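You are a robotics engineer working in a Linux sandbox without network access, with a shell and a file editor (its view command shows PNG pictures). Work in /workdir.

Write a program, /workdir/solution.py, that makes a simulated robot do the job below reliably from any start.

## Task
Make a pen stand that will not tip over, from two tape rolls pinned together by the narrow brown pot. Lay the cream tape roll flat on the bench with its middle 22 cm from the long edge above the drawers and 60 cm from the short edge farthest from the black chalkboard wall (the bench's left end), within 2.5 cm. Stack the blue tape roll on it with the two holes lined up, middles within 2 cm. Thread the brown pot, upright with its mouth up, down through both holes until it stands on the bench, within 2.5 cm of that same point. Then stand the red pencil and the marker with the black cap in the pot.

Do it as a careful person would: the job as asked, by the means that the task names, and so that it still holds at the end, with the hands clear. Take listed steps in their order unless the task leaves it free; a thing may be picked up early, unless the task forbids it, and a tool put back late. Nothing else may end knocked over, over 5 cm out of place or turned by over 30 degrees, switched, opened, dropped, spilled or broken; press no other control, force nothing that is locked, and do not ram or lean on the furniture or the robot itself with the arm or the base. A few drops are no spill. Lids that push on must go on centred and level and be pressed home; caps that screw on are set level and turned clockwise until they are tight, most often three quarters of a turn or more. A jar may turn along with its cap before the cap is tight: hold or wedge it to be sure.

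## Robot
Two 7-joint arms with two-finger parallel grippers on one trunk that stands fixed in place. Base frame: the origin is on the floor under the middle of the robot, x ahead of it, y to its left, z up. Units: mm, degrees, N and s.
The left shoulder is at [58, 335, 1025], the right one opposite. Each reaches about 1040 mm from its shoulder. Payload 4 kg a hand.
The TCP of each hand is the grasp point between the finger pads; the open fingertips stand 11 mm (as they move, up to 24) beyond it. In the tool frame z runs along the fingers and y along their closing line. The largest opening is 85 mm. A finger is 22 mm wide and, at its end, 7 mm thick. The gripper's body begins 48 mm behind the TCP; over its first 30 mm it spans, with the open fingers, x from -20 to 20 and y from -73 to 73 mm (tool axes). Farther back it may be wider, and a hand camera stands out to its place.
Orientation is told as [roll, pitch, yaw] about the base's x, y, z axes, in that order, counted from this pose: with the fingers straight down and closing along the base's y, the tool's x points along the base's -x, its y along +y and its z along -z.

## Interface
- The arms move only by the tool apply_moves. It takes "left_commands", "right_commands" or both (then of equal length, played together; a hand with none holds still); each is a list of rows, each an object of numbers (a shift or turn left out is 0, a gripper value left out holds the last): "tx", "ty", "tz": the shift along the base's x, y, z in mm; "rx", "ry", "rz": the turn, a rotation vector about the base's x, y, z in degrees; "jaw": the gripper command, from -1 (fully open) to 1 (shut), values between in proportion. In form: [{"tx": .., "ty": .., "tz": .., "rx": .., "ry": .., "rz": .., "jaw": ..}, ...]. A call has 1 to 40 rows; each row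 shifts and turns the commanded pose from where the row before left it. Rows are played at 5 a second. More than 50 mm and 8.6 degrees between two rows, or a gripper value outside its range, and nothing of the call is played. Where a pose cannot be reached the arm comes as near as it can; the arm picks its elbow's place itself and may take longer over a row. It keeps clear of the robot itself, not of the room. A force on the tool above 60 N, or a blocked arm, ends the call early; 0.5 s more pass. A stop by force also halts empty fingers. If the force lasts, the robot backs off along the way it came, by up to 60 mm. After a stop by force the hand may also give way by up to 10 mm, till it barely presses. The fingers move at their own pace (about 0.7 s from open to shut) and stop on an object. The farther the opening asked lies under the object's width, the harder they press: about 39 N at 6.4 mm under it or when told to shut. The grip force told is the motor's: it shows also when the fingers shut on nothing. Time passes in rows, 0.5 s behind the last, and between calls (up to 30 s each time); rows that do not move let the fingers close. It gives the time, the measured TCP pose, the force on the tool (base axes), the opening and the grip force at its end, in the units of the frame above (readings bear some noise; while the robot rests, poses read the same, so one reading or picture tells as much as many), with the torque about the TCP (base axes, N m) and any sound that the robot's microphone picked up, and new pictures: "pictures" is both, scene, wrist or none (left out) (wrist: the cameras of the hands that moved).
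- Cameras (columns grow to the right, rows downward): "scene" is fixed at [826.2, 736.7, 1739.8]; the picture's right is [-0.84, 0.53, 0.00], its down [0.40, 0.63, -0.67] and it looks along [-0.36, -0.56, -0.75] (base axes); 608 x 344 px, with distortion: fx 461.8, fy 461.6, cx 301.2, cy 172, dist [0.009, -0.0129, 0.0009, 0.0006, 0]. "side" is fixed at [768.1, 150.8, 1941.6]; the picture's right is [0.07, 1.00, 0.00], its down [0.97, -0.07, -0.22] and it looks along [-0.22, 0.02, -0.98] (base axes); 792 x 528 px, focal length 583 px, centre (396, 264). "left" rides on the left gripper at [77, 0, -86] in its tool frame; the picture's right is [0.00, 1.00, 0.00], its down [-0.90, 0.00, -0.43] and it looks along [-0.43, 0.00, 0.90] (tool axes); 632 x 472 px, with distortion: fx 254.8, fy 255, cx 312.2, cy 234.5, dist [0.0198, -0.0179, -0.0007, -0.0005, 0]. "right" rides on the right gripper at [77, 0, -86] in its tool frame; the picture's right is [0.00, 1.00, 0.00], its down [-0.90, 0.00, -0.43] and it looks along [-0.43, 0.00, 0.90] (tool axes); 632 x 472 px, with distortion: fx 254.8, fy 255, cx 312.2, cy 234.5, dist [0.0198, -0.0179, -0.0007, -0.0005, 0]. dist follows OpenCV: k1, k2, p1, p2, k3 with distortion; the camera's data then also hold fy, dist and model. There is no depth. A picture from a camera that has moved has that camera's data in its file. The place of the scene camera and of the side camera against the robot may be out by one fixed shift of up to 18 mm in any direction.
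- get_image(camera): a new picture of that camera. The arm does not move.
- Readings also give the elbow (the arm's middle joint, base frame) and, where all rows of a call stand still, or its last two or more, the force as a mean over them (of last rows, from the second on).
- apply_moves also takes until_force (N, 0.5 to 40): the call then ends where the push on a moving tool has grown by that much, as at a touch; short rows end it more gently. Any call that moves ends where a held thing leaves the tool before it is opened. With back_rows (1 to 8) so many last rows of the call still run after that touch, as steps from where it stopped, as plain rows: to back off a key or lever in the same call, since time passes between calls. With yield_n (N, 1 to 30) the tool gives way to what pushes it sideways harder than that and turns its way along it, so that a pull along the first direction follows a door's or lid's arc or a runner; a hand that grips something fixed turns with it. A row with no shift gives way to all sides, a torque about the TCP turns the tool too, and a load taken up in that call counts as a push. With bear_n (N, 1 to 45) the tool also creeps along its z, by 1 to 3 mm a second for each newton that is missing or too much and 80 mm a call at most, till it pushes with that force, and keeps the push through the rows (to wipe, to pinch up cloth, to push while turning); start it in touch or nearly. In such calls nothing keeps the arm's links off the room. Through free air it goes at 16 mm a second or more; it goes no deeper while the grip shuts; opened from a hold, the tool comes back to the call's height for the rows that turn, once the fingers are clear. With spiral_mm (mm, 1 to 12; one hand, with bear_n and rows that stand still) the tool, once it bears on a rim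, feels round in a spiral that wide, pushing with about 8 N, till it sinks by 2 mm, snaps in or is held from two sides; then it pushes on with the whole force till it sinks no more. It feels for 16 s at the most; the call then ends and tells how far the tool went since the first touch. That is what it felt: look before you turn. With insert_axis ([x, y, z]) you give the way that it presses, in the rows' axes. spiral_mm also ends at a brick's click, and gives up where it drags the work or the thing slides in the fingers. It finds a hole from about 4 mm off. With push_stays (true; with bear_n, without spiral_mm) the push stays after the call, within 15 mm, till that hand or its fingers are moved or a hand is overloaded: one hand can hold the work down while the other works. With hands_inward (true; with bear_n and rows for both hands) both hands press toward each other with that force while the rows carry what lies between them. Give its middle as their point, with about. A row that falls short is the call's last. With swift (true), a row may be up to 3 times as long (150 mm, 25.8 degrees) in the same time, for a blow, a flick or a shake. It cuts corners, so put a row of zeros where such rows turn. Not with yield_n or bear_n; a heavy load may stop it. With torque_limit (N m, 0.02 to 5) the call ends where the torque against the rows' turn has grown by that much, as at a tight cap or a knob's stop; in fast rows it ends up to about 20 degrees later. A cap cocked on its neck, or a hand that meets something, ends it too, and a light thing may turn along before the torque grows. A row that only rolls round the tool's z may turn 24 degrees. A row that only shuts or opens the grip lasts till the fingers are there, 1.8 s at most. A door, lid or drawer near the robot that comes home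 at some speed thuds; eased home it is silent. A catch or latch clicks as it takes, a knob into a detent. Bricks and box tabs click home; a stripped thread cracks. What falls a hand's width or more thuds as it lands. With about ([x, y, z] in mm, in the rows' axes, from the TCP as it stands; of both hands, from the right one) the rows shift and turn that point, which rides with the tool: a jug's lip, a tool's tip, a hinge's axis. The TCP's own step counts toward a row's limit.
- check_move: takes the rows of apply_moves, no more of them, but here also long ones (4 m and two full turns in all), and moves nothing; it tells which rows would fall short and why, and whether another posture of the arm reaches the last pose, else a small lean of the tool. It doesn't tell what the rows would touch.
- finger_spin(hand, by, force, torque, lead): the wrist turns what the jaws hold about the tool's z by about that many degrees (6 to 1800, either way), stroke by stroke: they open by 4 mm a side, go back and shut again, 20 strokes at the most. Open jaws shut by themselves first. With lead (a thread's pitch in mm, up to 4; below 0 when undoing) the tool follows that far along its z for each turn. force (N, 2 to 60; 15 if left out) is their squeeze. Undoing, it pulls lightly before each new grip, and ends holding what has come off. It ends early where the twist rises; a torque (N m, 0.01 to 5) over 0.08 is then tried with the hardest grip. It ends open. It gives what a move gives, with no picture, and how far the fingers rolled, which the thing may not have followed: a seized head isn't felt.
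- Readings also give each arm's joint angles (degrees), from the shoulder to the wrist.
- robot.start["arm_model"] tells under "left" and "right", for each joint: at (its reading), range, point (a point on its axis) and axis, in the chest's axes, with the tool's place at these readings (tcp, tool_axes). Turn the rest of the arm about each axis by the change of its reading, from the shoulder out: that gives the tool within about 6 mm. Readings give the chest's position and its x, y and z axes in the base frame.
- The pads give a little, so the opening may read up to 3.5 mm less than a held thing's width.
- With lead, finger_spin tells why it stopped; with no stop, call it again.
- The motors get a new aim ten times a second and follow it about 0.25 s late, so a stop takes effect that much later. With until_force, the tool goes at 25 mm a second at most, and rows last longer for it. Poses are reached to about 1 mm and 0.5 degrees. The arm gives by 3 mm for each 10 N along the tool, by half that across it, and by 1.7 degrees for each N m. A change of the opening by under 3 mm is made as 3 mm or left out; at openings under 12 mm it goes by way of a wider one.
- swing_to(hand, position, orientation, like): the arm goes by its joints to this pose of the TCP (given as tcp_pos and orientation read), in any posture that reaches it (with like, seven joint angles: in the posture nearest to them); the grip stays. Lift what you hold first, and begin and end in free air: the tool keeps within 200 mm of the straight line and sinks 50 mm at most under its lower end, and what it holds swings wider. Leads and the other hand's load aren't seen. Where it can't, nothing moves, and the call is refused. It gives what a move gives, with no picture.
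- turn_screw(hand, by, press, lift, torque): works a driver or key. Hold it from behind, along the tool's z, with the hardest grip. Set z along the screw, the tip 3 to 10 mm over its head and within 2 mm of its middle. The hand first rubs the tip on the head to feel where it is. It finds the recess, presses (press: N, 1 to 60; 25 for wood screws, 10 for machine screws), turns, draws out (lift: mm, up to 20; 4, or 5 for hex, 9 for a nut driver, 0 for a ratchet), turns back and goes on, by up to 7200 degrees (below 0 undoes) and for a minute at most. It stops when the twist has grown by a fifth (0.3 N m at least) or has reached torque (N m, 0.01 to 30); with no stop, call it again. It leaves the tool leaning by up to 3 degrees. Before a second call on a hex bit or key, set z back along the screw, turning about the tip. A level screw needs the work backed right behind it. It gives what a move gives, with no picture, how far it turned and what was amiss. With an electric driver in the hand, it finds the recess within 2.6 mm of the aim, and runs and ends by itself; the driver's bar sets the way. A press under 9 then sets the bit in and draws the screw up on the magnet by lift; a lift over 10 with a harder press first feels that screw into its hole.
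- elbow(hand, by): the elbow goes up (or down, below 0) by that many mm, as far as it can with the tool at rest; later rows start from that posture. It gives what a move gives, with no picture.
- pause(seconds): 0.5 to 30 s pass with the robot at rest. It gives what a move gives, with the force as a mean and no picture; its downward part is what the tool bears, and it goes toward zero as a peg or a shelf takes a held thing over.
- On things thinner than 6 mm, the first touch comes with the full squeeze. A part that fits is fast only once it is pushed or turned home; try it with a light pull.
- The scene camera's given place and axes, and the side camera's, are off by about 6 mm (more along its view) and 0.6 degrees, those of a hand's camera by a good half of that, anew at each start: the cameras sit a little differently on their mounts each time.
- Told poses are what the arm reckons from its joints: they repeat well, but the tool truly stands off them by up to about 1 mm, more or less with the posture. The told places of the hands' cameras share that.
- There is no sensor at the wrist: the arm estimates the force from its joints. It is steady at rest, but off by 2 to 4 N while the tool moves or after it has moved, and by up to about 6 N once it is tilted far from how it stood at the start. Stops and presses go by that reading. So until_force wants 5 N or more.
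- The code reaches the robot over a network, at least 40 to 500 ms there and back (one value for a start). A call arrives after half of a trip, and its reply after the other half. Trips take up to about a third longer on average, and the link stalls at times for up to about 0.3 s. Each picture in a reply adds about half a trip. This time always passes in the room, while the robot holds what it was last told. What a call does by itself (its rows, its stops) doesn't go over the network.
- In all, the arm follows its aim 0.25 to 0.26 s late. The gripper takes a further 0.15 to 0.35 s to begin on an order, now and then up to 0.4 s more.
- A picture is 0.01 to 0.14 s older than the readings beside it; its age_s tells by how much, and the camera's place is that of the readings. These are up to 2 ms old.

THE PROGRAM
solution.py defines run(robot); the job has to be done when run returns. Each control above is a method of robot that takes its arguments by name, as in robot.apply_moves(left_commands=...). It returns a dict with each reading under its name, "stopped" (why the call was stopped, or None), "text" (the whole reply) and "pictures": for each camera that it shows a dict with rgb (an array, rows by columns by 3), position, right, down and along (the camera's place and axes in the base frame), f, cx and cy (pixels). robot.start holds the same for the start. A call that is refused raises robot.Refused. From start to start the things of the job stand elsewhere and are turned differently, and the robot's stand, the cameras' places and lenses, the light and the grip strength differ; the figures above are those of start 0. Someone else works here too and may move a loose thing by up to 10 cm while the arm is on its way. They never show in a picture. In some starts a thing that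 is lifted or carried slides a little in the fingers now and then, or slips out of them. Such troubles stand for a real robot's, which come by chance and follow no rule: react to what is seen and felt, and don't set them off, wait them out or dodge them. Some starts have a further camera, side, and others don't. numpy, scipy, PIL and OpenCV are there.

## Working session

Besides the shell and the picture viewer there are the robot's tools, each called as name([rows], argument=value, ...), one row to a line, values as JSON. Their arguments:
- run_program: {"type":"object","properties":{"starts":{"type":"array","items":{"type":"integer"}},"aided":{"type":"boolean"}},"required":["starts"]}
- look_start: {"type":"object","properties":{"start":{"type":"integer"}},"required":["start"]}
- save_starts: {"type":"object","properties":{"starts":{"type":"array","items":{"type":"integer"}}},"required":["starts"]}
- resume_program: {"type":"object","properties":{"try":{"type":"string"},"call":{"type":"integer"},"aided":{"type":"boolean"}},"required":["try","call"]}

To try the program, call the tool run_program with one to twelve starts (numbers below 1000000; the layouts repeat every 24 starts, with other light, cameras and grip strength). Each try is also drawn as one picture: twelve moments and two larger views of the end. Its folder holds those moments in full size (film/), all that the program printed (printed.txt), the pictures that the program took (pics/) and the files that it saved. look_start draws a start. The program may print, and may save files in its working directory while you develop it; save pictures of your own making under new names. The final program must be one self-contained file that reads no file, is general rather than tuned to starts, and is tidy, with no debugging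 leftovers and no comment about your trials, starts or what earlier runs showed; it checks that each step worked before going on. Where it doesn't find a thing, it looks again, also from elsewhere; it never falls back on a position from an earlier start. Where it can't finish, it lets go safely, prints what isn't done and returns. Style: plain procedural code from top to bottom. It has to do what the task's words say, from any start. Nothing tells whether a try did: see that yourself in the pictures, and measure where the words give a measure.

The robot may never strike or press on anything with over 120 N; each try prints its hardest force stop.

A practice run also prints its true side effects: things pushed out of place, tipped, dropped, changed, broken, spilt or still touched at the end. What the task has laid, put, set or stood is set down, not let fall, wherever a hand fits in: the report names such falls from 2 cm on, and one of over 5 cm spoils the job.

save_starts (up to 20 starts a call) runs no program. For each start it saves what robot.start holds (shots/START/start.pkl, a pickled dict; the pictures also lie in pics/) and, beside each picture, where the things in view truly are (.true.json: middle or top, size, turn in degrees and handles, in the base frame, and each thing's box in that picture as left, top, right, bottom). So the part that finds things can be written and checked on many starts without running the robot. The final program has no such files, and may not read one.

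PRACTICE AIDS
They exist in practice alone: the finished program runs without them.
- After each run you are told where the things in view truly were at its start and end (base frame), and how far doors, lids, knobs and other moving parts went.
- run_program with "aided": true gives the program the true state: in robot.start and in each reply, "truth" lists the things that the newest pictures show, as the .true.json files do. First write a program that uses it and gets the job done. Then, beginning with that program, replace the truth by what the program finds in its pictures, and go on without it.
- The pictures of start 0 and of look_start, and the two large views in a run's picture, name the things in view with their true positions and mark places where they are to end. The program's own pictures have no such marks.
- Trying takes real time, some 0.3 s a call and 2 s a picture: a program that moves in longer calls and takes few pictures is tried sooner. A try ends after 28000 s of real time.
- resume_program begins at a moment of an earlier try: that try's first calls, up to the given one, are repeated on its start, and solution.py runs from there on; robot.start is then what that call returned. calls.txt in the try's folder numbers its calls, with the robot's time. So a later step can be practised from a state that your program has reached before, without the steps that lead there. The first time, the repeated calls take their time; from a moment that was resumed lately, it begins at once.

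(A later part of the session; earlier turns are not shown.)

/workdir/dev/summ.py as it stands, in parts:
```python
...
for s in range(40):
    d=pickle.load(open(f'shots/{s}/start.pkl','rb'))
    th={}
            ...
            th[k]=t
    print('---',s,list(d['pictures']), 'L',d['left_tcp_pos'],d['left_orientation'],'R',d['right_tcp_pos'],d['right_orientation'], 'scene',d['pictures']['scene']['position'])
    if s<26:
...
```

```bash
cd /workdir; cat > dev/mont.py <<'E'
import pickle, sys, numpy as np, cv2
def mont(ims, cols, w=None):
    H=max(i.shape[0] for i in ims); W=max(i.shape[1] for i in ims)
    rows=(len(ims)+cols-1)//cols
    out=np.zeros((rows*H,cols*W,3),np.uint8)
    for k,i in enumerate(ims):
        r,c=divmod(k,cols); out[r*H:r*H+i.shape[0],c*W:c*W+i.shape[1]]=i
    if w: out=cv2.resize(out,(w,int(out.shape[0]*w/out.shape[1])),interpolation=cv2.INTER_AREA)
    return out
if __name__=='__main__':
    cam=sys.argv[1]; ims=[]
    for s in eval(sys.argv[2]):
        im=pickle.load(open(f'shots/{s}/start.pkl','rb'))['pictures'][cam]['rgb'][:,:,::-1].copy()
        cv2.putText(im,str(s),(5,30),0,1,(0,255,0),2); ims.append(im)
    cv2.imwrite(sys.argv[3],mont(ims,int(sys.argv[4]),int(sys.argv[5])))
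E
python3 dev/mont.py side "range(12)" dev/m1.png 4 2000; python3 dev/mont.py scene "range(16)" dev/m2.png 4 2000
python3 - <<'E'
import pickle
for s in range(0,40,3):
    d=pickle.load(open(f'/workdir/shots/{s}/start.pkl','rb'))
    print(s,[(c,p['rgb'].shape[:2],p['f']) for c,p in d['pictures'].items()], d['pictures']['side']['position'])
E
```

```text
0 [('scene', (344, 608), 461.8), ('right', (472, 632), 254.8), ('left', (472, 632), 254.8), ('side', (528, 792), 582.7)] [ 768.1  150.8 1941.6]
3 [('scene', (344, 608), 461.8), ('right', (472, 632), 254.8), ('left', (472, 632), 254.8), ('side', (528, 792), 638.0)] [ 576.3  357.2 1865.1]
6 [('scene', (344, 608), 461.8), ('right', (472, 632), 254.8), ('left', (472, 632), 254.8), ('side', (528, 792), 621.4)] [ 895.    48.5 1739.2]
9 [('scene', (344, 608), 355.9), ('right', (472, 632), 254.8), ('left', (472, 632), 254.8), ('side', (528, 792), 692.6)] [ 592.7 -134.  2157.2]
12 [('scene', (344, 608), 382.8), ('right', (472, 632), 254.8), ('left', (472, 632), 254.8), ('side', (528, 792), 503.7)] [ 676.2 -152.5 1809.8]
15 [('scene', (344, 608), 438.0), ('right', (472, 632), 254.8), ('left', (472, 632), 254.8), ('side', (528, 792), 506.1)] [ 747.4  -77.6 1779.3]
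18 [('scene', (344, 608), 362.3), ('right', (472, 632), 254.8), ('left', (472, 632), 254.8), ('side', (528, 792), 725.3)] [ 763.7  108.4 2153.9]
21 [('scene', (344, 608), 458.8), ('right', (472, 632), 254.8), ('left', (472, 632), 254.8), ('side', (528, 792), 504.4)] [ 771.8   72.3 1787.8]
24 [('scene', (344, 608), 461.8), ('right', (472, 632), 254.8), ('left', (472, 632), 254.8), ('side', (528, 792), 443.1)] [ 712.2   -9.8 1922.7]
27 [('scene', (344, 608), 386.3), ('right', (472, 632), 254.8), ('left', (472, 632), 254.8), ('side', (528, 792), 627.0)] [ 612.4  -89.7 1763.1]
30 [('scene', (344, 608), 436.4), ('right', (472, 632), 254.8), ('left', (472, 632), 254.8), ('side', (528, 792), 586.9)] [ 487.7  -85.5 1787.1]
33 [('scene', (344, 608), 354.6), ('right', (472, 632), 254.8), ('left', (472, 632), 254.8), ('side', (528, 792), 647.5)] [ 651.4  187.7 1783.6]
36 [('scene', (344, 608), 458.1), ('right', (472, 632), 254.8), ('left', (472, 632), 254.8), ('side', (528, 792), 578.9)] [ 657.8 -258.3 1776.8]
39 [('scene', (344, 608), 323.9), ('right', (472, 632), 254.8), ('left', (472, 632), 254.8), ('side', (528, 792), 597.7)] [ 649.7  211.2 1936.8]
```

View /workdir/dev/m1.png

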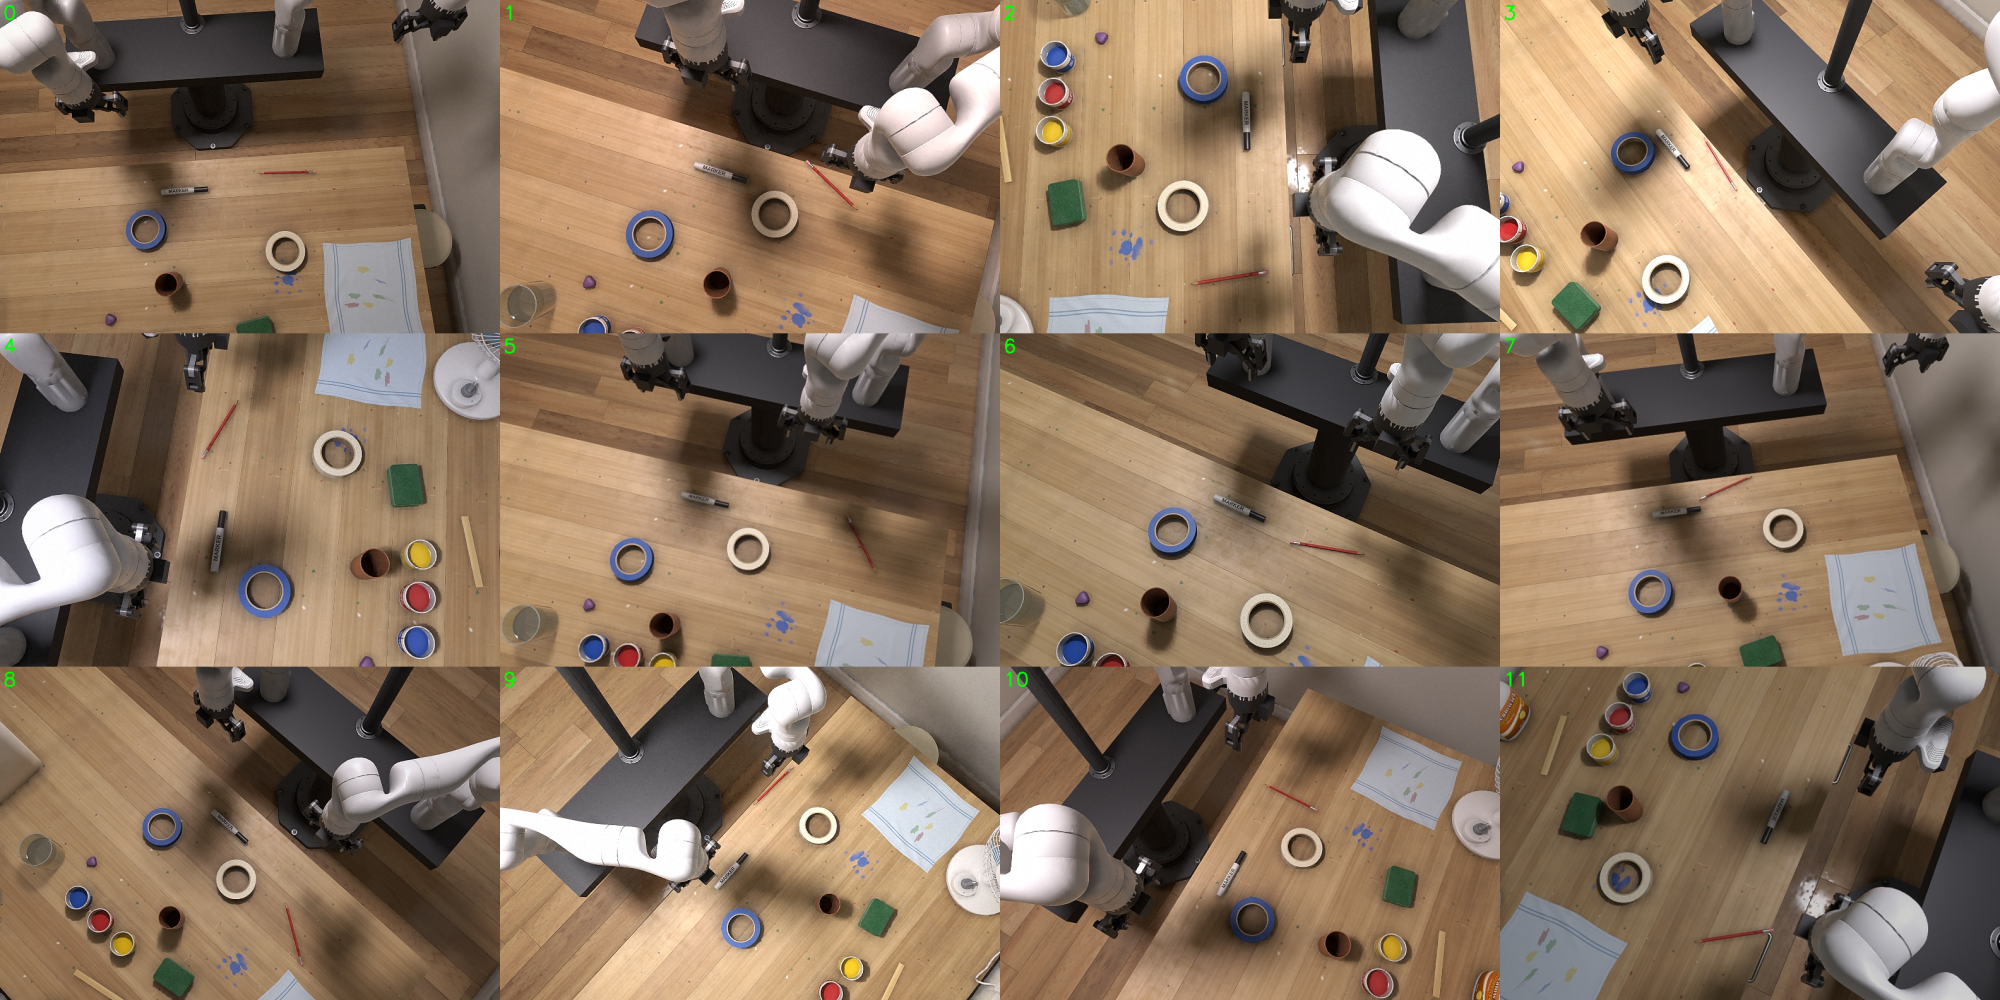

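View /workdir/dev/m2.png

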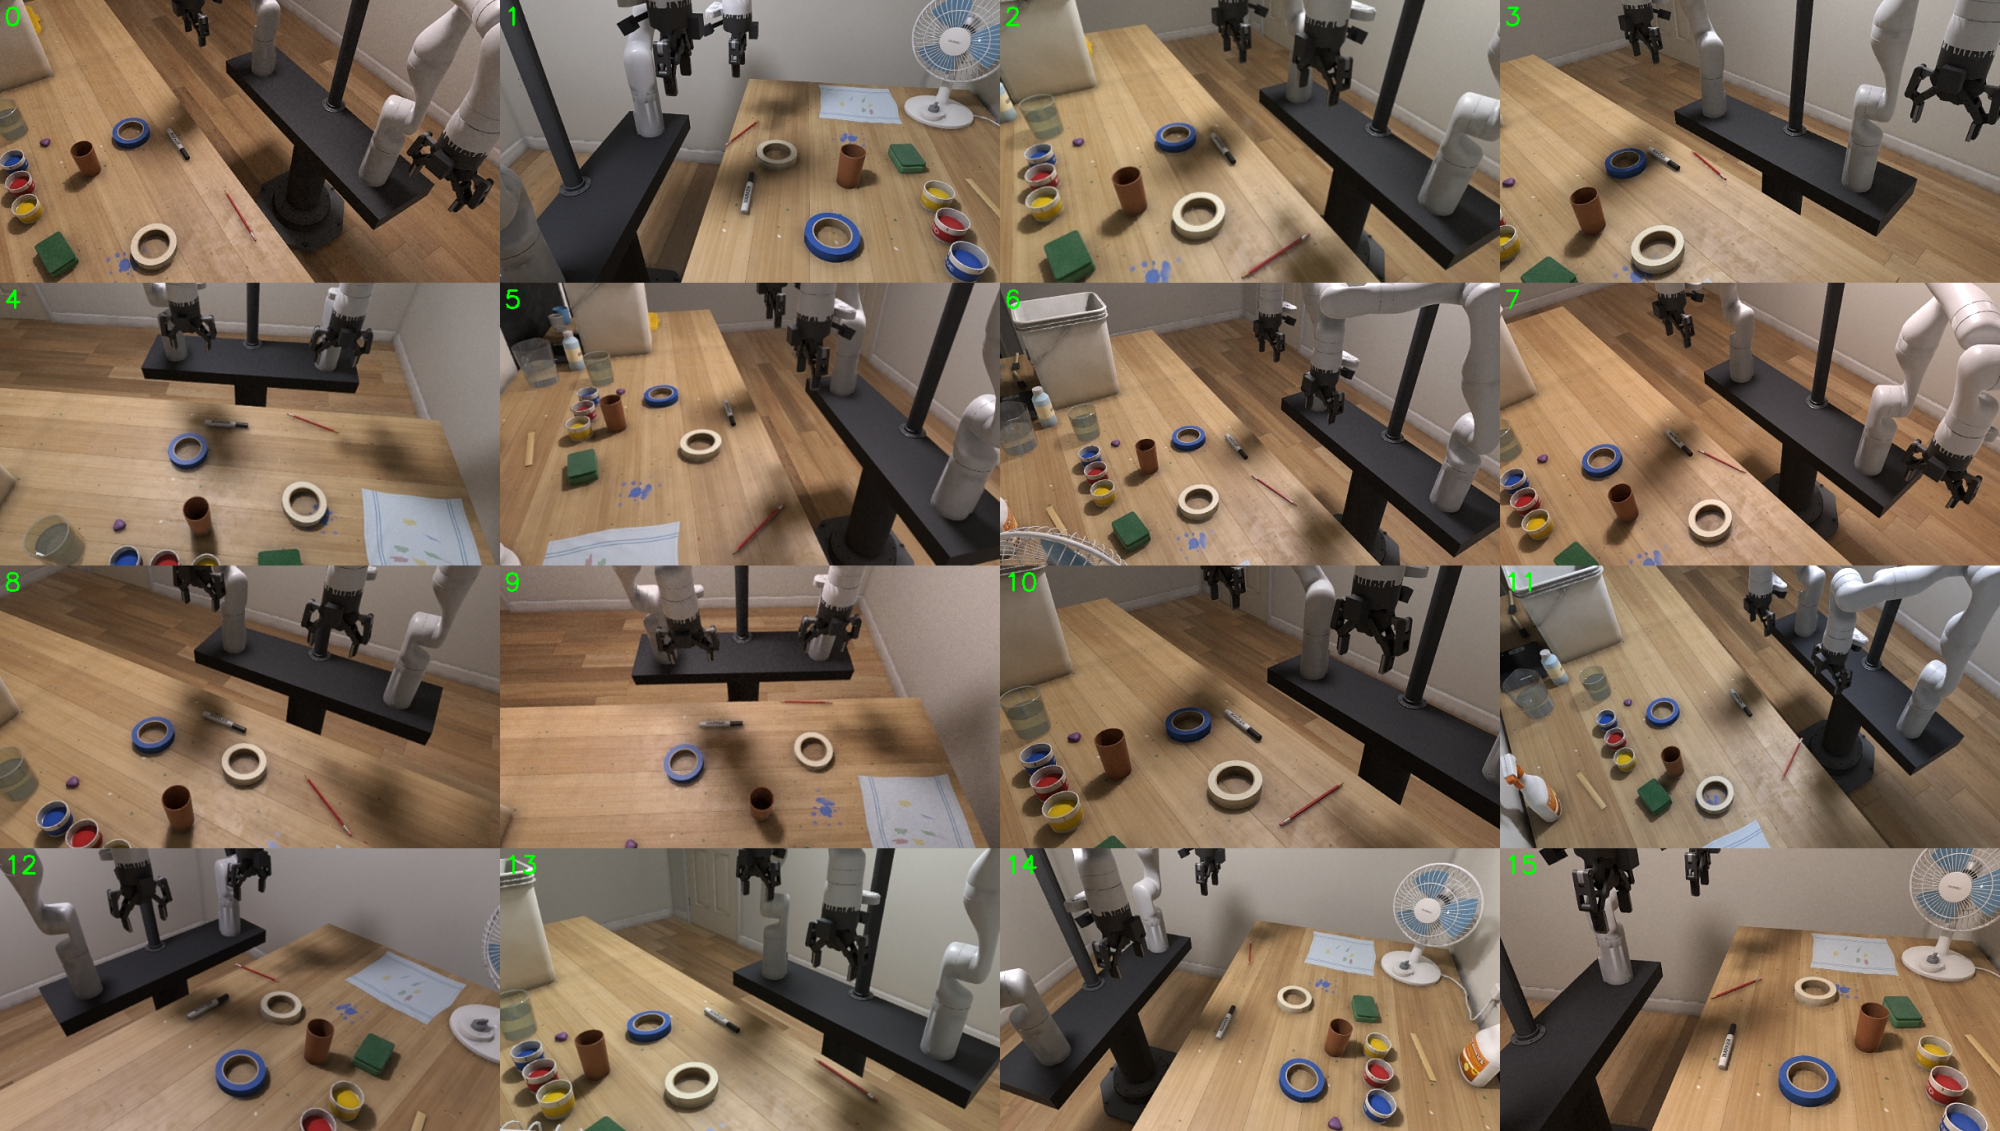

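```bash
cd /workdir; python3 - <<'E'
import pickle, numpy as np
for s in range(0,40,2):
    d=pickle.load(open(f'/workdir/shots/{s}/start.pkl','rb'))
    print(s,d['left_joint angles'],d['right_joint angles'])
m=d['arm_model']['left']; P=np.array(m['point']); print(np.linalg.norm(P[3]-P[1]),np.linalg.norm(P[5]-P[3]),np.linalg.norm(np.array(m['tcp'])-P[5]))
E
python3 dev/mont.py right "range(6)" dev/m1.png 3 1896
```

```text
0 [-26.5, 4.8, 22.5, 80.2, -1.8, 95.3, -131.3] [-13.7, 16.2, -48.9, 81.2, 12.1, 87.9, 145.5]
2 [-23.7, 18.8, -62.9, 82.0, 16.6, 89.3, 141.8] [-0.5, 20.7, -40.9, 80.2, 13.4, 84.0, 140.1]
4 [-31.9, 26.8, -65.9, 79.7, 24.4, 88.7, 147.9] [4.7, 19.2, -32.7, 80.0, 10.3, 83.7, 142.9]
6 [14.0, 20.6, -24.3, 75.0, 8.3, 86.2, 142.6] [-42.9, 17.3, -77.7, 87.6, 16.9, 88.5, 145.3]
8 [-1.5, 17.1, -38.3, 73.3, 10.5, 93.0, 145.0] [-33.1, 16.4, -68.8, 82.2, 15.3, 91.7, 145.6]
10 [12.3, 18.8, -24.2, 71.4, 7.6, 91.3, 144.7] [-47.5, 32.6, -88.7, 81.7, 32.9, 96.2, 143.0]
12 [13.4, 20.3, -25.0, 73.2, 8.6, 88.2, 142.7] [-30.5, 19.2, -69.3, 85.8, 18.0, 87.4, 141.5]
14 [6.0, 12.4, -21.9, 74.7, 4.6, 93.8, 152.9] [-48.4, 22.8, -90.1, 87.6, 22.9, 92.1, 139.1]
16 [1.1, 8.6, -21.6, 79.7, 3.1, 92.2, 157.7] [-2.6, 16.1, -37.0, 79.1, 9.6, 88.0, 146.4]
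18 [3.4, 17.9, -33.8, 72.4, 9.8, 92.6, 144.5] [-25.5, 11.0, -53.5, 76.5, 8.9, 96.8, 153.5]
20 [-11.6, 13.1, -21.8, 83.0, 4.9, 84.7, 169.9] [11.2, 19.7, -25.8, 78.7, 8.5, 83.4, 143.4]
22 [12.4, 2.9, -19.9, 80.7, 1.0, 96.5, 147.9] [-3.1, 15.7, -36.9, 80.2, 9.4, 87.1, 146.8]
24 [-49.2, 4.8, -2.6, 87.9, 0.2, 87.3, -133.4] [-9.2, 18.5, -46.1, 85.8, 13.4, 81.4, 142.6]
26 [-3.6, 7.9, -24.7, 88.6, 3.3, 84.3, 158.8] [13.0, 19.8, -25.0, 71.4, 8.3, 90.5, 143.4]
28 [-22.1, 27.4, -56.4, 79.0, 22.6, 85.4, 147.0] [-5.3, 12.6, -35.1, 75.1, 7.3, 94.5, 151.4]
30 [13.6, 21.2, -24.9, 78.1, 8.8, 82.6, 141.9] [-22.1, 18.5, -60.0, 85.4, 16.0, 85.2, 142.1]
32 [-17.4, 10.3, -44.1, 77.0, 7.2, 95.4, 154.6] [-9.5, 19.0, -48.0, 83.1, 14.1, 84.0, 141.6]
34 [35.5, 11.0, -3.6, 73.2, 0.8, 95.9, 140.9] [-27.9, 10.7, -55.0, 81.5, 8.7, 92.1, 153.7]
36 [1.2, 15.5, -32.1, 76.6, 8.1, 90.2, 147.7] [-31.0, 16.6, -68.2, 77.6, 15.6, 95.8, 145.3]
38 [8.2, 19.5, -29.8, 76.1, 9.6, 86.9, 142.9] [-8.8, 15.0, -42.6, 76.9, 10.1, 91.9, 147.5]
420.7337519144382 314.363786082303 309.50008077543373
```

View /workdir/dev/m1.png

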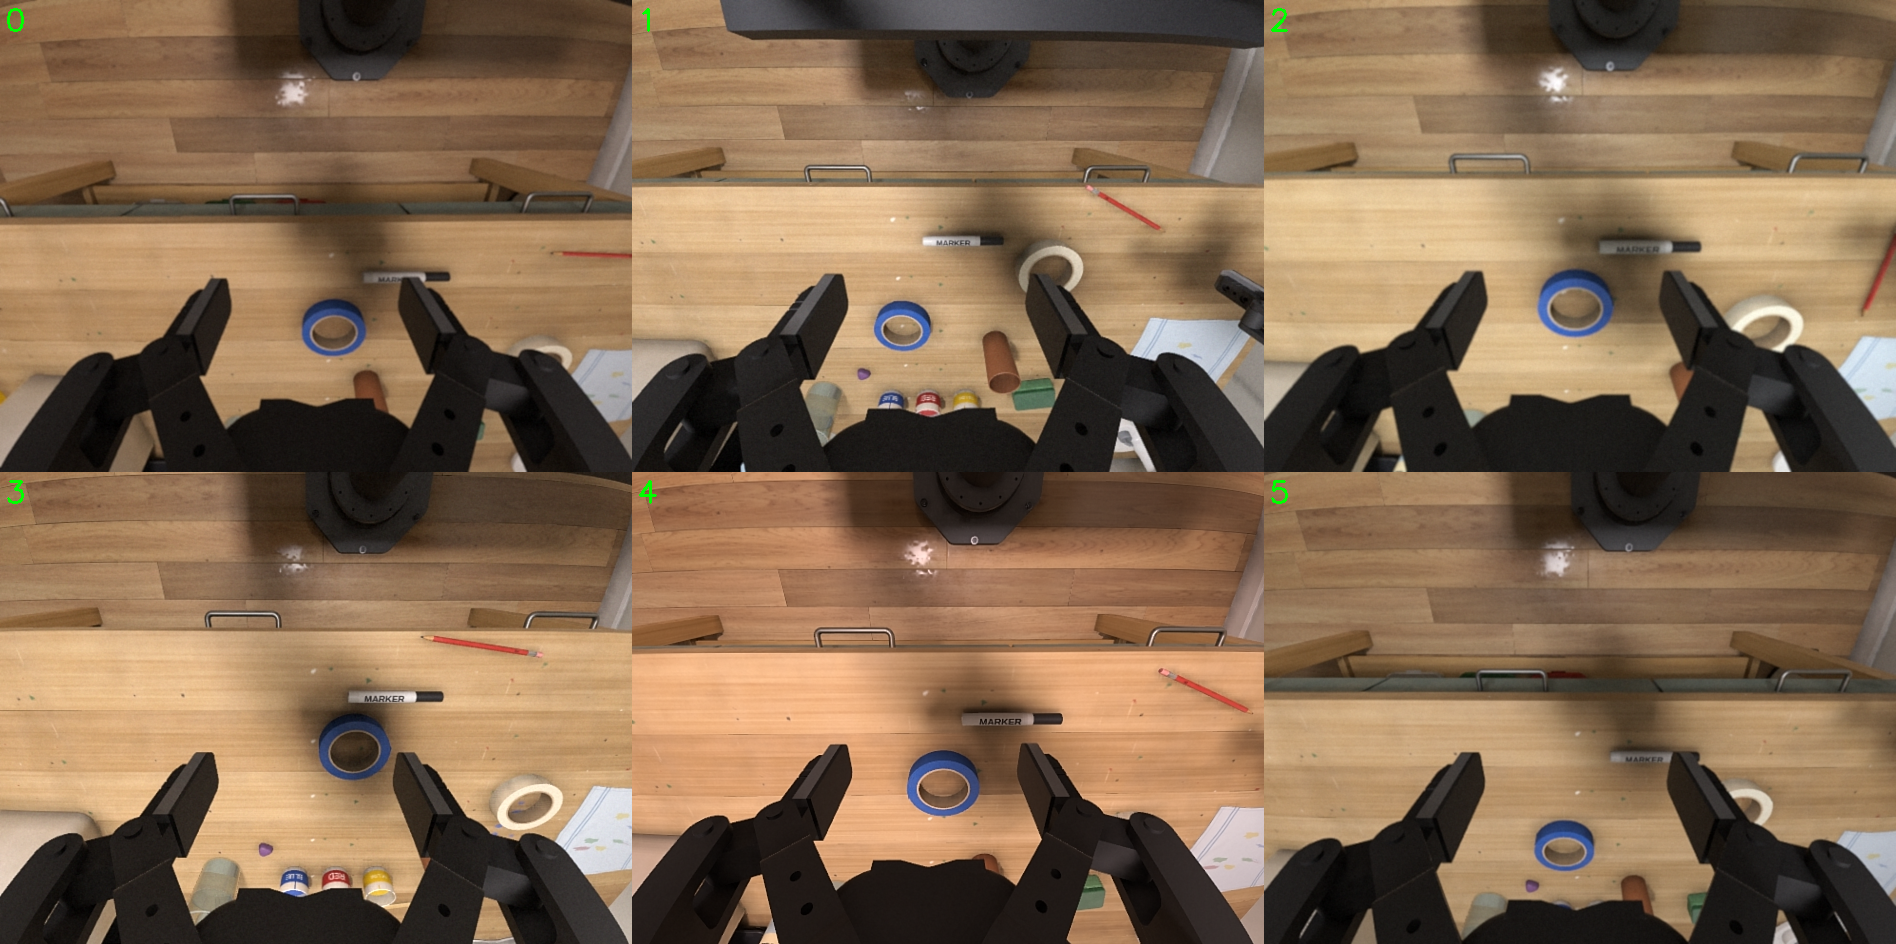

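```bash
cd /workdir; cat > solution.py <<'E'
import pickle
import numpy as np
from scipy.spatial.transform import Rotation as Rot

UP = np.array([0., 0., 1.])
SHOULDER = {"left": np.array([58., 335., 1025.]), "right": np.array([58., -335., 1025.])}
S = {}
LOG = []

def note(r, tag=""):
    S["now"] = r
    LOG.append((tag, r))
    return r

def pose(hand):
    r = S["now"]
    R = Rot.from_euler("xyz", r[hand + "_orientation"], degrees=True).as_matrix() @ np.diag([-1., 1., -1.])
    return np.array(r[hand + "_tcp_pos"], float), R

def flat(a):
    return np.array([np.cos(np.radians(a)), np.sin(np.radians(a)), 0.])

def bearing(v):
    return np.degrees(np.arctan2(v[1], v[0]))

def wrap(a):
    return (a + 180) % 360 - 180

def frame(heading, tilt):
    t = np.radians(tilt)
    x = flat(heading) * np.cos(t) + UP * np.sin(t)
    z = flat(heading) * np.sin(t) - UP * np.cos(t)
    return np.column_stack([x, np.cross(z, x), z])

def radial(hand, p):
    return bearing(p - SHOULDER[hand])

def stretch(hand, p, R):
    return np.linalg.norm(p - 309.5 * R[:, 2] - SHOULDER[hand])

def rows_to(hand, p, heading, tilt, step=40., jaw=None):
    p0, R0 = pose(hand)
    h0 = bearing(np.cross(UP, R0[:, 1]))
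    t0 = np.degrees(np.arctan2(R0[:, 2] @ flat(h0), -R0[2, 2]))
    j7 = S["now"][hand + "_joint angles"][6]
    r0 = radial(hand, p0)
    h0 = r0 + j7 + wrap(h0 - r0 - j7) if abs(j7) > 100 else r0 + wrap(h0 - r0)
    h1 = radial(hand, p) + wrap(heading - radial(hand, p))
    n = int(max(1, np.ceil(np.linalg.norm(p - p0) / step), np.ceil(np.hypot(h1 - h0, tilt - t0) / 7.5)))
    rows, R = [], R0
    for k in range(1, n + 1):
        Rn = frame(h0 + (h1 - h0) * k / n, t0 + (tilt - t0) * k / n)
        rv = Rot.from_matrix(Rn @ R.T).as_rotvec(degrees=True)
        R = Rn
        row = dict(zip(("tx", "ty", "tz", "rx", "ry", "rz"), map(float, [*((p - p0) / n), *rv])))
        if jaw is not None:
            row["jaw"] = float(1 - 2 * jaw / 85)
        rows.append(row)
    return rows

def go(hand, p, heading, tilt, step=40., jaw=None, tag="", **kw):
    rows = rows_to(hand, np.array(p, float), heading, tilt, step, jaw)
    for k in range(0, len(rows), 40):
        r = note(S["robot"].apply_moves(**{hand + "_commands": rows[k:k + 40]}, **kw), tag)
    q, R = pose(hand)
    print(tag, hand, "t", r["time"], "err", np.round(q - p, 1), "ang", round(np.degrees(Rot.from_matrix(R @ frame(heading, tilt).T).magnitude()), 1),
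          "F", r[hand + "_force"], "w", r[hand + "_gripper_width"], r[hand + "_finger_force"], "J", r[hand + "_joint angles"], r["stopped"])
    return r

def grip(hand, width, tag="grip", **kw):
    r = note(S["robot"].apply_moves(**{hand + "_commands": [{"jaw": float(1 - 2 * width / 85)}]}, **kw), tag)
    print(tag, hand, "t", r["time"], "F", r[hand + "_force"], "w", r[hand + "_gripper_width"], r[hand + "_finger_force"], r["stopped"])
    return r

def look(cam, tag):
    r = note(S["robot"].get_image(camera=cam), tag)
    tr = r["truth"]
    tr = tr["things"] if isinstance(tr, dict) else tr
    print("   look", tag, cam, [(t["name"][:8], t.get("centre"), t.get("tilt")) for t in tr if "size" in t and "centre" in t])
    return tr

def near(tr, name, p=None):
    c = [t for t in tr if t["name"] == name and "centre" in t]
    if p is not None:
        c.sort(key=lambda t: np.linalg.norm(np.array(t["centre"]) - p))
    return c[0]

def park(hand):
    s = 1 if hand == "left" else -1
    p = S["goal"] + [-200, s * 330, 270]
    go(hand, p, radial(hand, p) - s * 20, 25, jaw=85, tag="park")

def least_tilt(hand, points, lo):
    for t in range(lo, 80, 5):
        if all(stretch(hand, p, frame(radial(hand, p), t)) < 705 for p in points):
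            return t
    return 80

def other(hand):
    return "left" if hand == "right" else "right"

def move_ring(c, goal, level):
    hand = "left" if c[1] > 0 else "right"
    s = 1 if hand == "left" else -1
    t = least_tilt(hand, [c + [0, 0, 15], goal + [0, 0, 60]], 10)
    h = radial(hand, c)
    go(hand, c - 30 * flat(h) + 130 * UP, h, t, jaw=85, tag="ring hover")
    c = np.array(near(look(hand, "ring hover"), "masking tape", c)["centre"])
    R = frame(h, t)
    side = -s
    lowc = 24 * np.cos(np.radians(t)) + 11 * np.sin(np.radians(t))
    p = c + side * 47 * R[:, 1] - 14 * np.sin(np.radians(t)) * flat(h)
    p[2] = 850 + 4 + lowc
    go(hand, p + 45 * UP, h, t, jaw=46, tag="ring above")
    look(hand, "ring above")
    go(hand, p, h, t, step=10, tag="ring down", until_force=10)
    grip(hand, 0)
    look(hand, "ring gripped")
    off = R.T @ (c - p)
    go(hand, p + (45 + level) * UP, h, t, step=15, tag="ring lift")
    look(hand, "ring lifted")
    h2 = radial(hand, goal)
    q = goal + [0, 0, 12.5 + level] - frame(h2, t) @ off
    go(hand, q + 45 * UP, h2, t, step=25, tag="ring carry")
    look(hand, "ring carried"); look(other(hand), "ring carried")
    go(hand, q + 8 * UP, h2, t, step=15, tag="ring lower")
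    go(hand, q - 6 * UP, h2, t, step=3, tag="ring touch", until_force=6)
    grip(hand, 40, "release")
    go(hand, q + 60 * UP, h2, t, step=20, tag="ring leave")
    go(hand, goal - 30 * flat(h2) + 150 * UP, h2, t, jaw=85, tag="ring check")
    look(hand, "ring check")
    park(hand)

def move_pot(c, goal):
    hand = "left" if c[1] > 0 else "right"
    t = least_tilt(hand, [c + [0, 0, 35], c + [0, 0, 110], goal + [0, 0, 150]], 30)
    h = radial(hand, c)
    go(hand, c - 50 * flat(h) + 140 * UP, h, t, jaw=85, tag="pot hover")
    c = np.array(near(look(hand, "pot hover"), "brush pot", c)["centre"])
    p = c + 35 * UP - 3 * flat(h)
    go(hand, p + 50 * UP - 20 * flat(h), h, t, tag="pot above")
    look(hand, "pot above")
    go(hand, p, h, t, step=10, tag="pot down", until_force=10)
    grip(hand, 0)
    look(hand, "pot gripped")
    off = frame(h, t).T @ (c - p)
    go(hand, p + 70 * UP, h, t, step=15, tag="pot lift")
    look(hand, "pot lifted")
    h2 = radial(hand, goal)
    q = goal + [0, 0, 50] - frame(h2, t) @ off
    go(hand, q + 70 * UP, h2, t, step=25, tag="pot carry")
    look(hand, "pot carried"); look(other(hand), "pot carried")
    go(hand, q + 8 * UP, h2, t, step=15, tag="pot lower", until_force=8)
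    go(hand, q - 6 * UP, h2, t, step=3, tag="pot touch", until_force=6)
    grip(hand, 85, "release")
    go(hand, q + 70 * UP - 30 * flat(h2), h2, t, step=20, tag="pot leave")
    look(hand, "pot check")
    park(hand)

def move_pen(name, goal, shift):
    tr = look("left", "pen far")
    th = near(tr, name)
    hand = "left" if name == "pencil" else "right"
    def model(tr):
        th = near(tr, name)
        c = np.array(th["centre"])
        if name == "marker":
            d = np.array(near(tr, "marker cap")["centre"]) - c
            d /= np.linalg.norm(d)
            return c + 4.75 * d, d, 138.5
        d = flat(th["yaw"])
        if d @ flat(radial(hand, c)) < 0:
            d = -d
        return c, d, 172.
    c, d, L = model(tr)
    h = radial(hand, c)
    go(hand, c - 30 * flat(h) + 170 * UP, h, 20, jaw=85, tag="pen hover")
    c, d, L = model(look(hand, "pen hover"))
    h = bearing(d)
    e = 16 if name == "marker" else 25
    g = c + d * (L / 2 - e)
    g[2] = 850 + 24
    go(hand, g + 130 * UP, h, 0, tag="pen turn")
    go(hand, g + 40 * UP, h, 0, jaw=36, tag="pen above")
    look(hand, "pen above")
    go(hand, g + 8 * UP, h, 0, step=15, tag="pen down", until_force=10)
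    go(hand, g - 6 * UP, h, 0, step=2, tag="pen touch", until_force=6)
    p, R = pose(hand)
    go(hand, p + 2.5 * UP, h, 0, tag="pen back")
    grip(hand, 0)
    look(hand, "pen gripped")
    p, R = pose(hand)
    foot = R.T @ (c - d * L / 2 - p)
    go(hand, p + 40 * UP, h, 0, step=15, tag="pen lift")
    look(hand, "pen lifted")
    h2 = radial(hand, goal)
    R2 = frame(h2, 90)
    q = goal + shift + 4 * UP - R2 @ foot
    go(hand, p + 150 * UP, h, 0, tag="pen lift2")
    go(hand, q + 125 * UP - 100 * flat(h2), h2, 0, tag="pen turn2")
    go(hand, q + 125 * UP, h2, 90, tag="pen upright")
    look(hand, "pen upright"); look(other(hand), "pen upright")
    go(hand, q + 10 * UP, h2, 90, step=15, tag="pen lower", until_force=6)
    look(other(hand), "pen in")
    go(hand, q - 8 * UP, h2, 90, step=2, tag="pen touch", until_force=5)
    grip(hand, 40, "release")
    go(hand, pose(hand)[0] - 70 * flat(h2), h2, 90, step=15, tag="pen leave")
    go(hand, pose(hand)[0] + 120 * UP, h2, 60, tag="pen leave2")
    look(other(hand), "pen check")
    park(hand)

def run(robot):
    S["robot"] = robot
    note(robot.start, "start")
    try:
        tr = robot.start["truth"]
        tr = tr["things"] if isinstance(tr, dict) else tr
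        b = [t for t in tr if t["name"] == "packing bench"][0]["top"]
        goal = S["goal"] = np.array(b) + [-200, 320, 0]
        for hand, s in (("left", 1), ("right", -1)):
            go(hand, [430, s * 260, 1170], 0, 35, tag="survey")
        tr = look("left", "survey") + look("right", "survey")
        look("scene", "survey")
        rings = sorted([t["centre"] for t in tr if t["name"] == "masking tape"], key=lambda c: c[1])
        park("left"); park("right")
        move_ring(np.array(rings[-1]), goal, 0)
        move_ring(np.array(rings[0]), goal, 25)
        move_pot(np.array(near(tr, "brush pot")["centre"]), goal)
        move_pen("pencil", goal, np.array([10, 0, 0]))
        move_pen("marker", goal, np.array([-8, 0, 0]))
    finally:
        pickle.dump(LOG, open("log.pkl", "wb"))
E
```

```text
(no output)
```

run_program(starts=[0], aided=true)

```text
start 0: the program crashed; ended at 12 s after 5 calls; force stops 0; side effects: none; picture: runs/003_start0/film.png
truly, at the start (base frame, mm): masking tape middle [779.0, 252.0, 862.0], turned 103.0 degrees; packing bench top [912.0, -270.0, 850.0], turned -90.0 degrees; masking tape middle [689.0, -145.0, 862.0], turned 129.0 degrees; brush pot middle [841.0, -72.0, 900.0], turned -45.0 degrees; pencil middle [548.0, 283.0, 854.0], turned -93.0 degrees; brush pot top [841.0, -72.0, 854.0], turned -45.0 degrees; marker middle [583.0, -36.0, 858.0], turned -90.0 degrees; marker cap middle [583.0, 18.0, 858.0], turned -90.0 degrees
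truly, at the end (base frame, mm): masking tape middle [779.0, 252.0, 862.0], turned 103.0 degrees; packing bench top [912.0, -270.0, 850.0], turned -90.0 degrees; masking tape middle [689.0, -145.0, 862.0], turned 129.0 degrees; brush pot middle [841.0, -72.0, 900.0], turned -45.0 degrees; pencil middle [548.0, 283.0, 854.0], turned -93.0 degrees; brush pot top [841.0, -72.0, 854.0], turned -45.0 degrees; marker middle [583.0, -36.0, 858.0], turned -90.0 degrees; marker cap middle [583.0, 18.0, 858.0], turned -90.0 degrees
survey left t 3.7 err [-82.3 207.7  -6. ] ang 117.3 F [1.3, -0.3, 0.6] w 85.2 0.1 J [26.5, 30.0, 102.0, 79.1, -29.4, 117.5, -175.3] None
survey right t 9.7 err [ 1.2 -0.4 -1.6] ang 0.1 F [0.4, 0.9, 0.1] w 85.2 0.0 J [-42.3, -21.1, -37.2, 105.7, -17.3, 56.7, 8.1] None
   look survey left [('masking ', [779.0, 252.0, 862.0], 0), ('masking ', [689.0, -145.0, 862.0], 0), ('brush po', [841.0, -72.0, 900.0], 0), ('pencil', [548.0, 283.0, 854.0], 0), ('marker', [583.0, -36.0, 858.0], 90), ('marker c', [583.0, 18.0, 858.0], 90)]
   look survey right [('masking ', [779.0, 252.0, 862.0], 0), ('masking ', [689.0, -145.0, 862.0], 0), ('brush po', [841.0, -72.0, 900.0], 0), ('pencil', [548.0, 283.0, 854.0], 0), ('marker', [583.0, -36.0, 858.0], 90), ('marker c', [583.0, 18.0, 858.0], 90)]
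   look survey scene [('masking ', [779.0, 252.0, 862.0], 0), ('masking ', [689.0, -145.0, 862.0], 0), ('brush po', [841.0, -72.0, 900.0], 0), ('pencil', [548.0, 283.0, 854.0], 0), ('marker', [583.0, -36.0, 858.0], 90), ('marker c', [583.0, 18.0, 858.0], 90)]
Traceback (most recent call last):
  File "solution.py", line 225, in run
    park("left"); park("right")
    ~~~~^^^^^^^^
  File "solution.py", line 91, in park
    go(hand, p, radial(hand, p) - s * 20, 25, jaw=85, tag="park")
    ~~^^^^^^^^^^^^^^^^^^^^^^^^^^^^^^^^^^^^^^^^^^^^^^^^^^^^^^^^^^^
  File "solution.py", line 62, in go
    rows = rows_to(hand, np.array(p, float), heading, tilt, step, jaw)
  File "solution.py", line 42, in rows_to
    p0, R0 = pose(hand)
             ~~~~^^^^^^
  File "solution.py", line 17, in pose
    R = Rot.from_euler("xyz", r[hand + "_orientation"], degrees=True).as_matrix() @ np.diag([-1., 1., -1.])
                              ~^^^^^^^^^^^^^^^^^^^^^^^
KeyError: 'left_orientation'
```

```bash
cd /workdir; ls runs/003_start0 runs/003_start0/*/ | head -50; cat runs/003_start0/calls.txt | cut -c1-300; python3 - <<'E'
import pickle
L=pickle.load(open('/workdir/runs/003_start0/log.pkl','rb'))
for tag,r in L: print(tag,list(r.keys()))
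print(L[1][1]['text']); print(L[3][1]['text']); print(L[3][1]['truth'])
E
python3 - <<'E'
s=open('/workdir/solution.py').read()
s=s.replace('''    S["now"] = r
''','''    if "left_tcp_pos" in r:
        S["now"] = r
    else:
        r["readings"] = {k: v for k, v in S["now"].items() if k not in ("pictures", "truth")}
''')
s=s.replace('''j7 = S["now"][hand + "_joint angles"][6]''','''j7 = S["now"][hand + "_joint angles"][6] * (1 if hand == "right" else -1)''')
open('/workdir/solution.py','w').write(s)
E
```

```text
runs/003_start0:
calls.txt
film
film.png
log.pkl
pics
printed.txt
solution.py

runs/003_start0/film/:
00_0s.png
01_0s.png
02_10s.png
03_10s.png
04_10s.png
05_10s.png
06_12s.png
07_12s.png
08_12s.png
09_12s.png
10_12s.png
11_12s.png

runs/003_start0/pics/:
000_left.json
000_left.png
000_right.json
000_right.png
000_scene.json
000_scene.png
000_side.json
000_side.png
004_left.json
004_left.png
005_right.json
005_right.png
006_scene.json
006_scene.png
1 3.7 s apply_moves
2 9.7 s apply_moves
3 10.1 s get_image
4 10.8 s get_image
5 11.5 s get_image
start ['stopped', 'text', 'time', 'left_tcp_pos', 'left_orientation', 'left_force', 'left_ft_torque', 'left_gripper_width', 'left_finger_force', 'left_joint angles', 'left_elbow', 'right_tcp_pos', 'right_orientation', 'right_force', 'right_ft_torque', 'right_gripper_width', 'right_finger_force', 'right_joint angles', 'right_elbow', 'chest position', 'chest axes', 'truth', 'pictures', 'arm_model']
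survey ['stopped', 'text', 'time', 'left_tcp_pos', 'left_orientation', 'left_force', 'left_ft_torque', 'left_gripper_width', 'left_finger_force', 'left_joint angles', 'left_elbow', 'left hand out of reach, approached as far as the arm can', 'right_tcp_pos', 'right_orientation', 'right_force', 'right_ft_torque', 'right_gripper_width', 'right_finger_force', 'right_joint angles', 'right_elbow', "left joints allow a turn about the tool's z of", 'chest position', 'chest axes', 'truth', 'pictures']
survey ['stopped', 'text', 'time', 'left_tcp_pos', 'left_orientation', 'left_force', 'left_ft_torque', 'left_gripper_width', 'left_finger_force', 'left_joint angles', 'left_elbow', 'right_tcp_pos', 'right_orientation', 'right_force', 'right_ft_torque', 'right_gripper_width', 'right_finger_force', 'right_joint angles', 'right_elbow', "right joints allow a turn about the tool's z of", 'chest position', 'chest axes', 'truth', 'pictures']
survey ['stopped', 'text', 'taken', 'truth', 'pictures']
survey ['stopped', 'text', 'taken', 'truth', 'pictures']
survey ['stopped', 'text', 'taken', 'truth', 'pictures']
time: 3.7
left_tcp_pos: [347.7, 467.7, 1164.0]
left_orientation: [0.0, 12.1, 64.1]
left_force: [1.3, -0.3, 0.6]
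left_ft_torque: [0.12, 0.06, 0.05]
left_gripper_width: 85.2
left_finger_force: 0.1
left_joint angles: [26.5, 30.0, 102.0, 79.1, -29.4, 117.5, -175.3]
left_elbow: [258.9, 246.0, 1386.2]
left hand out of reach, approached as far as the arm can: row 10 (row 10: joint 6, 7 at its end (1 is at the shoulder); short by 13.0 mm and 7.0 degrees)
right_tcp_pos: [423.5, -180.4, 1111.4]
right_orientation: [0.1, -0.2, 0.0]
right_force: [0.0, 0.5, 0.3]
right_ft_torque: [0.08, -0.04, 0.08]
right_gripper_width: 85.2
right_finger_force: 0.0
right_joint angles: [-13.8, 16.2, -48.9, 81.3, 12.1, 87.8, 145.5]
right_elbow: [167.1, -364.0, 1429.9]
left joints allow a turn about the tool's z of: [360.0, 0.0]
chest position: [0.1, 0.2, 1024.7]
chest axes: [[1.0, 0.0, 0.0001], [0.0, 1.0, 0.0], [-0.0001, 0.0, 1.0]]
taken
[{'name': 'masking tape', 'centre': [779.0, 252.0, 862.0], 'size': [112.0, 112.0, 25.0], 'yaw': 103.0, 'tilt': 0, 'foot_top_z': [850.0, 875.0]}, {'name': 'packing bench', 'top': [912.0, -270.0, 850.0], 'size': [1800.0, 805.0], 'yaw': -90.0}, {'name': 'masking tape', 'centre': [689.0, -145.0, 862.0], 'size': [112.0, 112.0, 25.0], 'yaw': 129.0, 'tilt': 0, 'foot_top_z': [850.0, 875.0]}, {'name': 'brush pot', 'centre': [841.0, -72.0, 900.0], 'size': [60.0, 60.0, 100.0], 'yaw': -45.0, 'tilt': 0, 'foot_top_z': [850.0, 950.0]}, {'name': 'pencil', 'centre': [548.0, 283.0, 854.0], 'size': [172.0, 8.0, 8.0], 'yaw': -93.0, 'tilt': 0, 'foot_top_z': [850.0, 858.0]}, {'name': 'brush pot', 'top': [841.0, -72.0, 854.0], 'size': [36.0, 36.0], 'yaw': -45.0}, {'name': 'marker', 'centre': [583.0, -36.0, 858.0], 'size': [17.0, 17.0, 129.0], 'yaw': -90.0, 'tilt': 90, 'foot_top_z': [850.0, 867.0]}, {'name': 'marker cap', 'centre': [583.0, 18.0, 858.0], 'size': [16.0, 16.0, 40.0], 'yaw': -90.0, 'tilt': 90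, 'foot_top_z': [850.0, 866.0]}]
```

run_program(starts=[0], aided=true)

```text
start 0: the program ran to its end; ended at 215 s after 115 calls; force stops 0; side effects: none; picture: runs/004_start0/film.png
truly, at the start (base frame, mm): masking tape middle [779.0, 252.0, 862.0], turned 103.0 degrees; packing bench top [912.0, -270.0, 850.0], turned -90.0 degrees; masking tape middle [689.0, -145.0, 862.0], turned 129.0 degrees; brush pot middle [841.0, -72.0, 900.0], turned -45.0 degrees; pencil middle [548.0, 283.0, 854.0], turned -93.0 degrees; brush pot top [841.0, -72.0, 854.0], turned -45.0 degrees; marker middle [583.0, -36.0, 858.0], turned -90.0 degrees; marker cap middle [583.0, 18.0, 858.0], turned -90.0 degrees
truly, at the end (base frame, mm): masking tape middle [714.0, 51.0, 862.0], turned 88.0 degrees; packing bench top [912.0, -270.0, 850.0], turned -90.0 degrees; masking tape middle [711.0, 49.0, 887.0], turned 145.0 degrees; brush pot middle [713.0, 51.0, 900.0], turned -33.0 degrees; pencil middle [721.0, 50.0, 940.0], turned -180.0 degrees; brush pot top [713.0, 51.0, 854.0], turned -33.0 degrees; marker middle [704.0, 49.0, 918.0], turned 30.0 degrees; marker cap middle [704.0, 49.0, 972.0], turned 30.0 degrees; middle bench drawer middle [699.0, -270.0, 730.0], slid to 0.0 (shut 0.0, open 360.0); left bench drawer middle [699.0, 277.0, 730.0], slid to 0.0 (shut 0.0, open 360.0)
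truly, parts that move: left bench drawer slides from 0 (shut) to 360 (open) mm: 0 at the start, 0 to 0 on the way, 0 at the end; middle bench drawer slides from 0 (shut) to 360 (open) mm: 0 at the start, 0 to 0 on the way, 0 at the end
en turn2 right t 190.5 err [-2.6  3.3 -8.7] ang 6.8 F [0.1, 1.4, -1.1] w 15.6 39.2 J [30.4, 56.7, -11.1, 6.1, 10.7, 117.4, 5.7] None
pen upright right t 194.8 err [-0.4 -1.3  0.9] ang 0.0 F [2.8, 0.2, 1.3] w 15.6 38.8 J [29.8, 35.8, -0.7, 110.8, 0.1, -56.4, 0.3] None
   look pen upright right [('masking ', [714.0, 51.0, 862.0], 0), ('masking ', [711.0, 49.0, 887.0], 0), ('brush po', [713.0, 51.0, 900.0], 0), ('pencil', [721.0, 50.0, 940.0], 90), ('marker', [703.0, 49.0, 1044.0], 0), ('marker c', [703.0, 49.0, 1098.0], 0), ('paint po', [1020.0, -10.0, 875.0], 0), ('paint po', [1020.0, -100.0, 875.0], 0)]
   look pen upright left [('masking ', [714.0, 51.0, 862.0], 0), ('masking ', [711.0, 49.0, 887.0], 0), ('brush po', [713.0, 51.0, 900.0], 0), ('pencil', [721.0, 50.0, 940.0], 90), ('marker', [703.0, 49.0, 1044.0], 0), ('marker c', [703.0, 49.0, 1098.0], 0), ('paint po', [1020.0, -10.0, 875.0], 0), ('paint po', [1020.0, -100.0, 875.0], 0)]
pen lower right t 201.7 err [ 1.   0.5 -0.3] ang 0.3 F [2.9, 1.4, 2.6] w 15.6 39.0 J [29.8, 51.6, -0.9, 111.4, 0.2, -73.2, 0.3] None
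   look pen in left [('masking ', [714.0, 51.0, 862.0], 0), ('masking ', [711.0, 49.0, 887.0], 0), ('brush po', [713.0, 51.0, 900.0], 0), ('pencil', [721.0, 50.0, 940.0], 90), ('marker', [704.0, 51.0, 929.0], 0), ('marker c', [704.0, 50.0, 983.0], 0), ('paint po', [1020.0, -10.0, 875.0], 0), ('paint po', [1020.0, -100.0, 875.0], 0), ('lump of ', [930.0, -250.0, 857.0], 0), ('paint po', [1020.0, -190.0, 875.0], 0)]
pen touch right t 205.3 err [-0.   0.3  7.6] ang 0.3 F [2.6, 0.2, 3.4] w 15.6 39.3 J [30.0, 53.1, -0.8, 111.4, 0.1, -74.9, 0.7] stopped in row 9 (right hand): the force on the tool changed by as much as was asked; the commanded pose now lies on the row's line, as far along as the tool got
release right t 206.8 F [2.8, 0.5, 1.9] w 40.4 0.0 None
pen leave right t 208.8 err [-0.4  0.   0.1] ang 0.3 F [4.0, 2.2, 0.6] w 40.4 0.0 J [29.5, 51.0, -1.3, 124.7, 0.2, -85.7, 0.6] None
pen leave2 right t 211.4 err [ 0.2 -0.2  0.5] ang 0.1 F [2.3, -0.5, 1.1] w 40.4 0.1 J [30.5, 18.0, -0.1, 105.6, -2.5, -3.7, 2.5] None
   look pen check left [('masking ', [714.0, 51.0, 862.0], 0), ('masking ', [711.0, 49.0, 887.0], 0), ('brush po', [713.0, 51.0, 900.0], 0), ('pencil', [721.0, 50.0, 940.0], 90), ('marker', [704.0, 49.0, 918.0], 0), ('marker c', [704.0, 49.0, 972.0], 0)]
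park right t 214.8 err [-0.7  1.  -0.2] ang 0.3 F [1.2, 1.6, 0.7] w 84.8 0.1 J [-15.6, 3.6, -14.7, 94.8, -12.5, 59.7, 32.2] None
```

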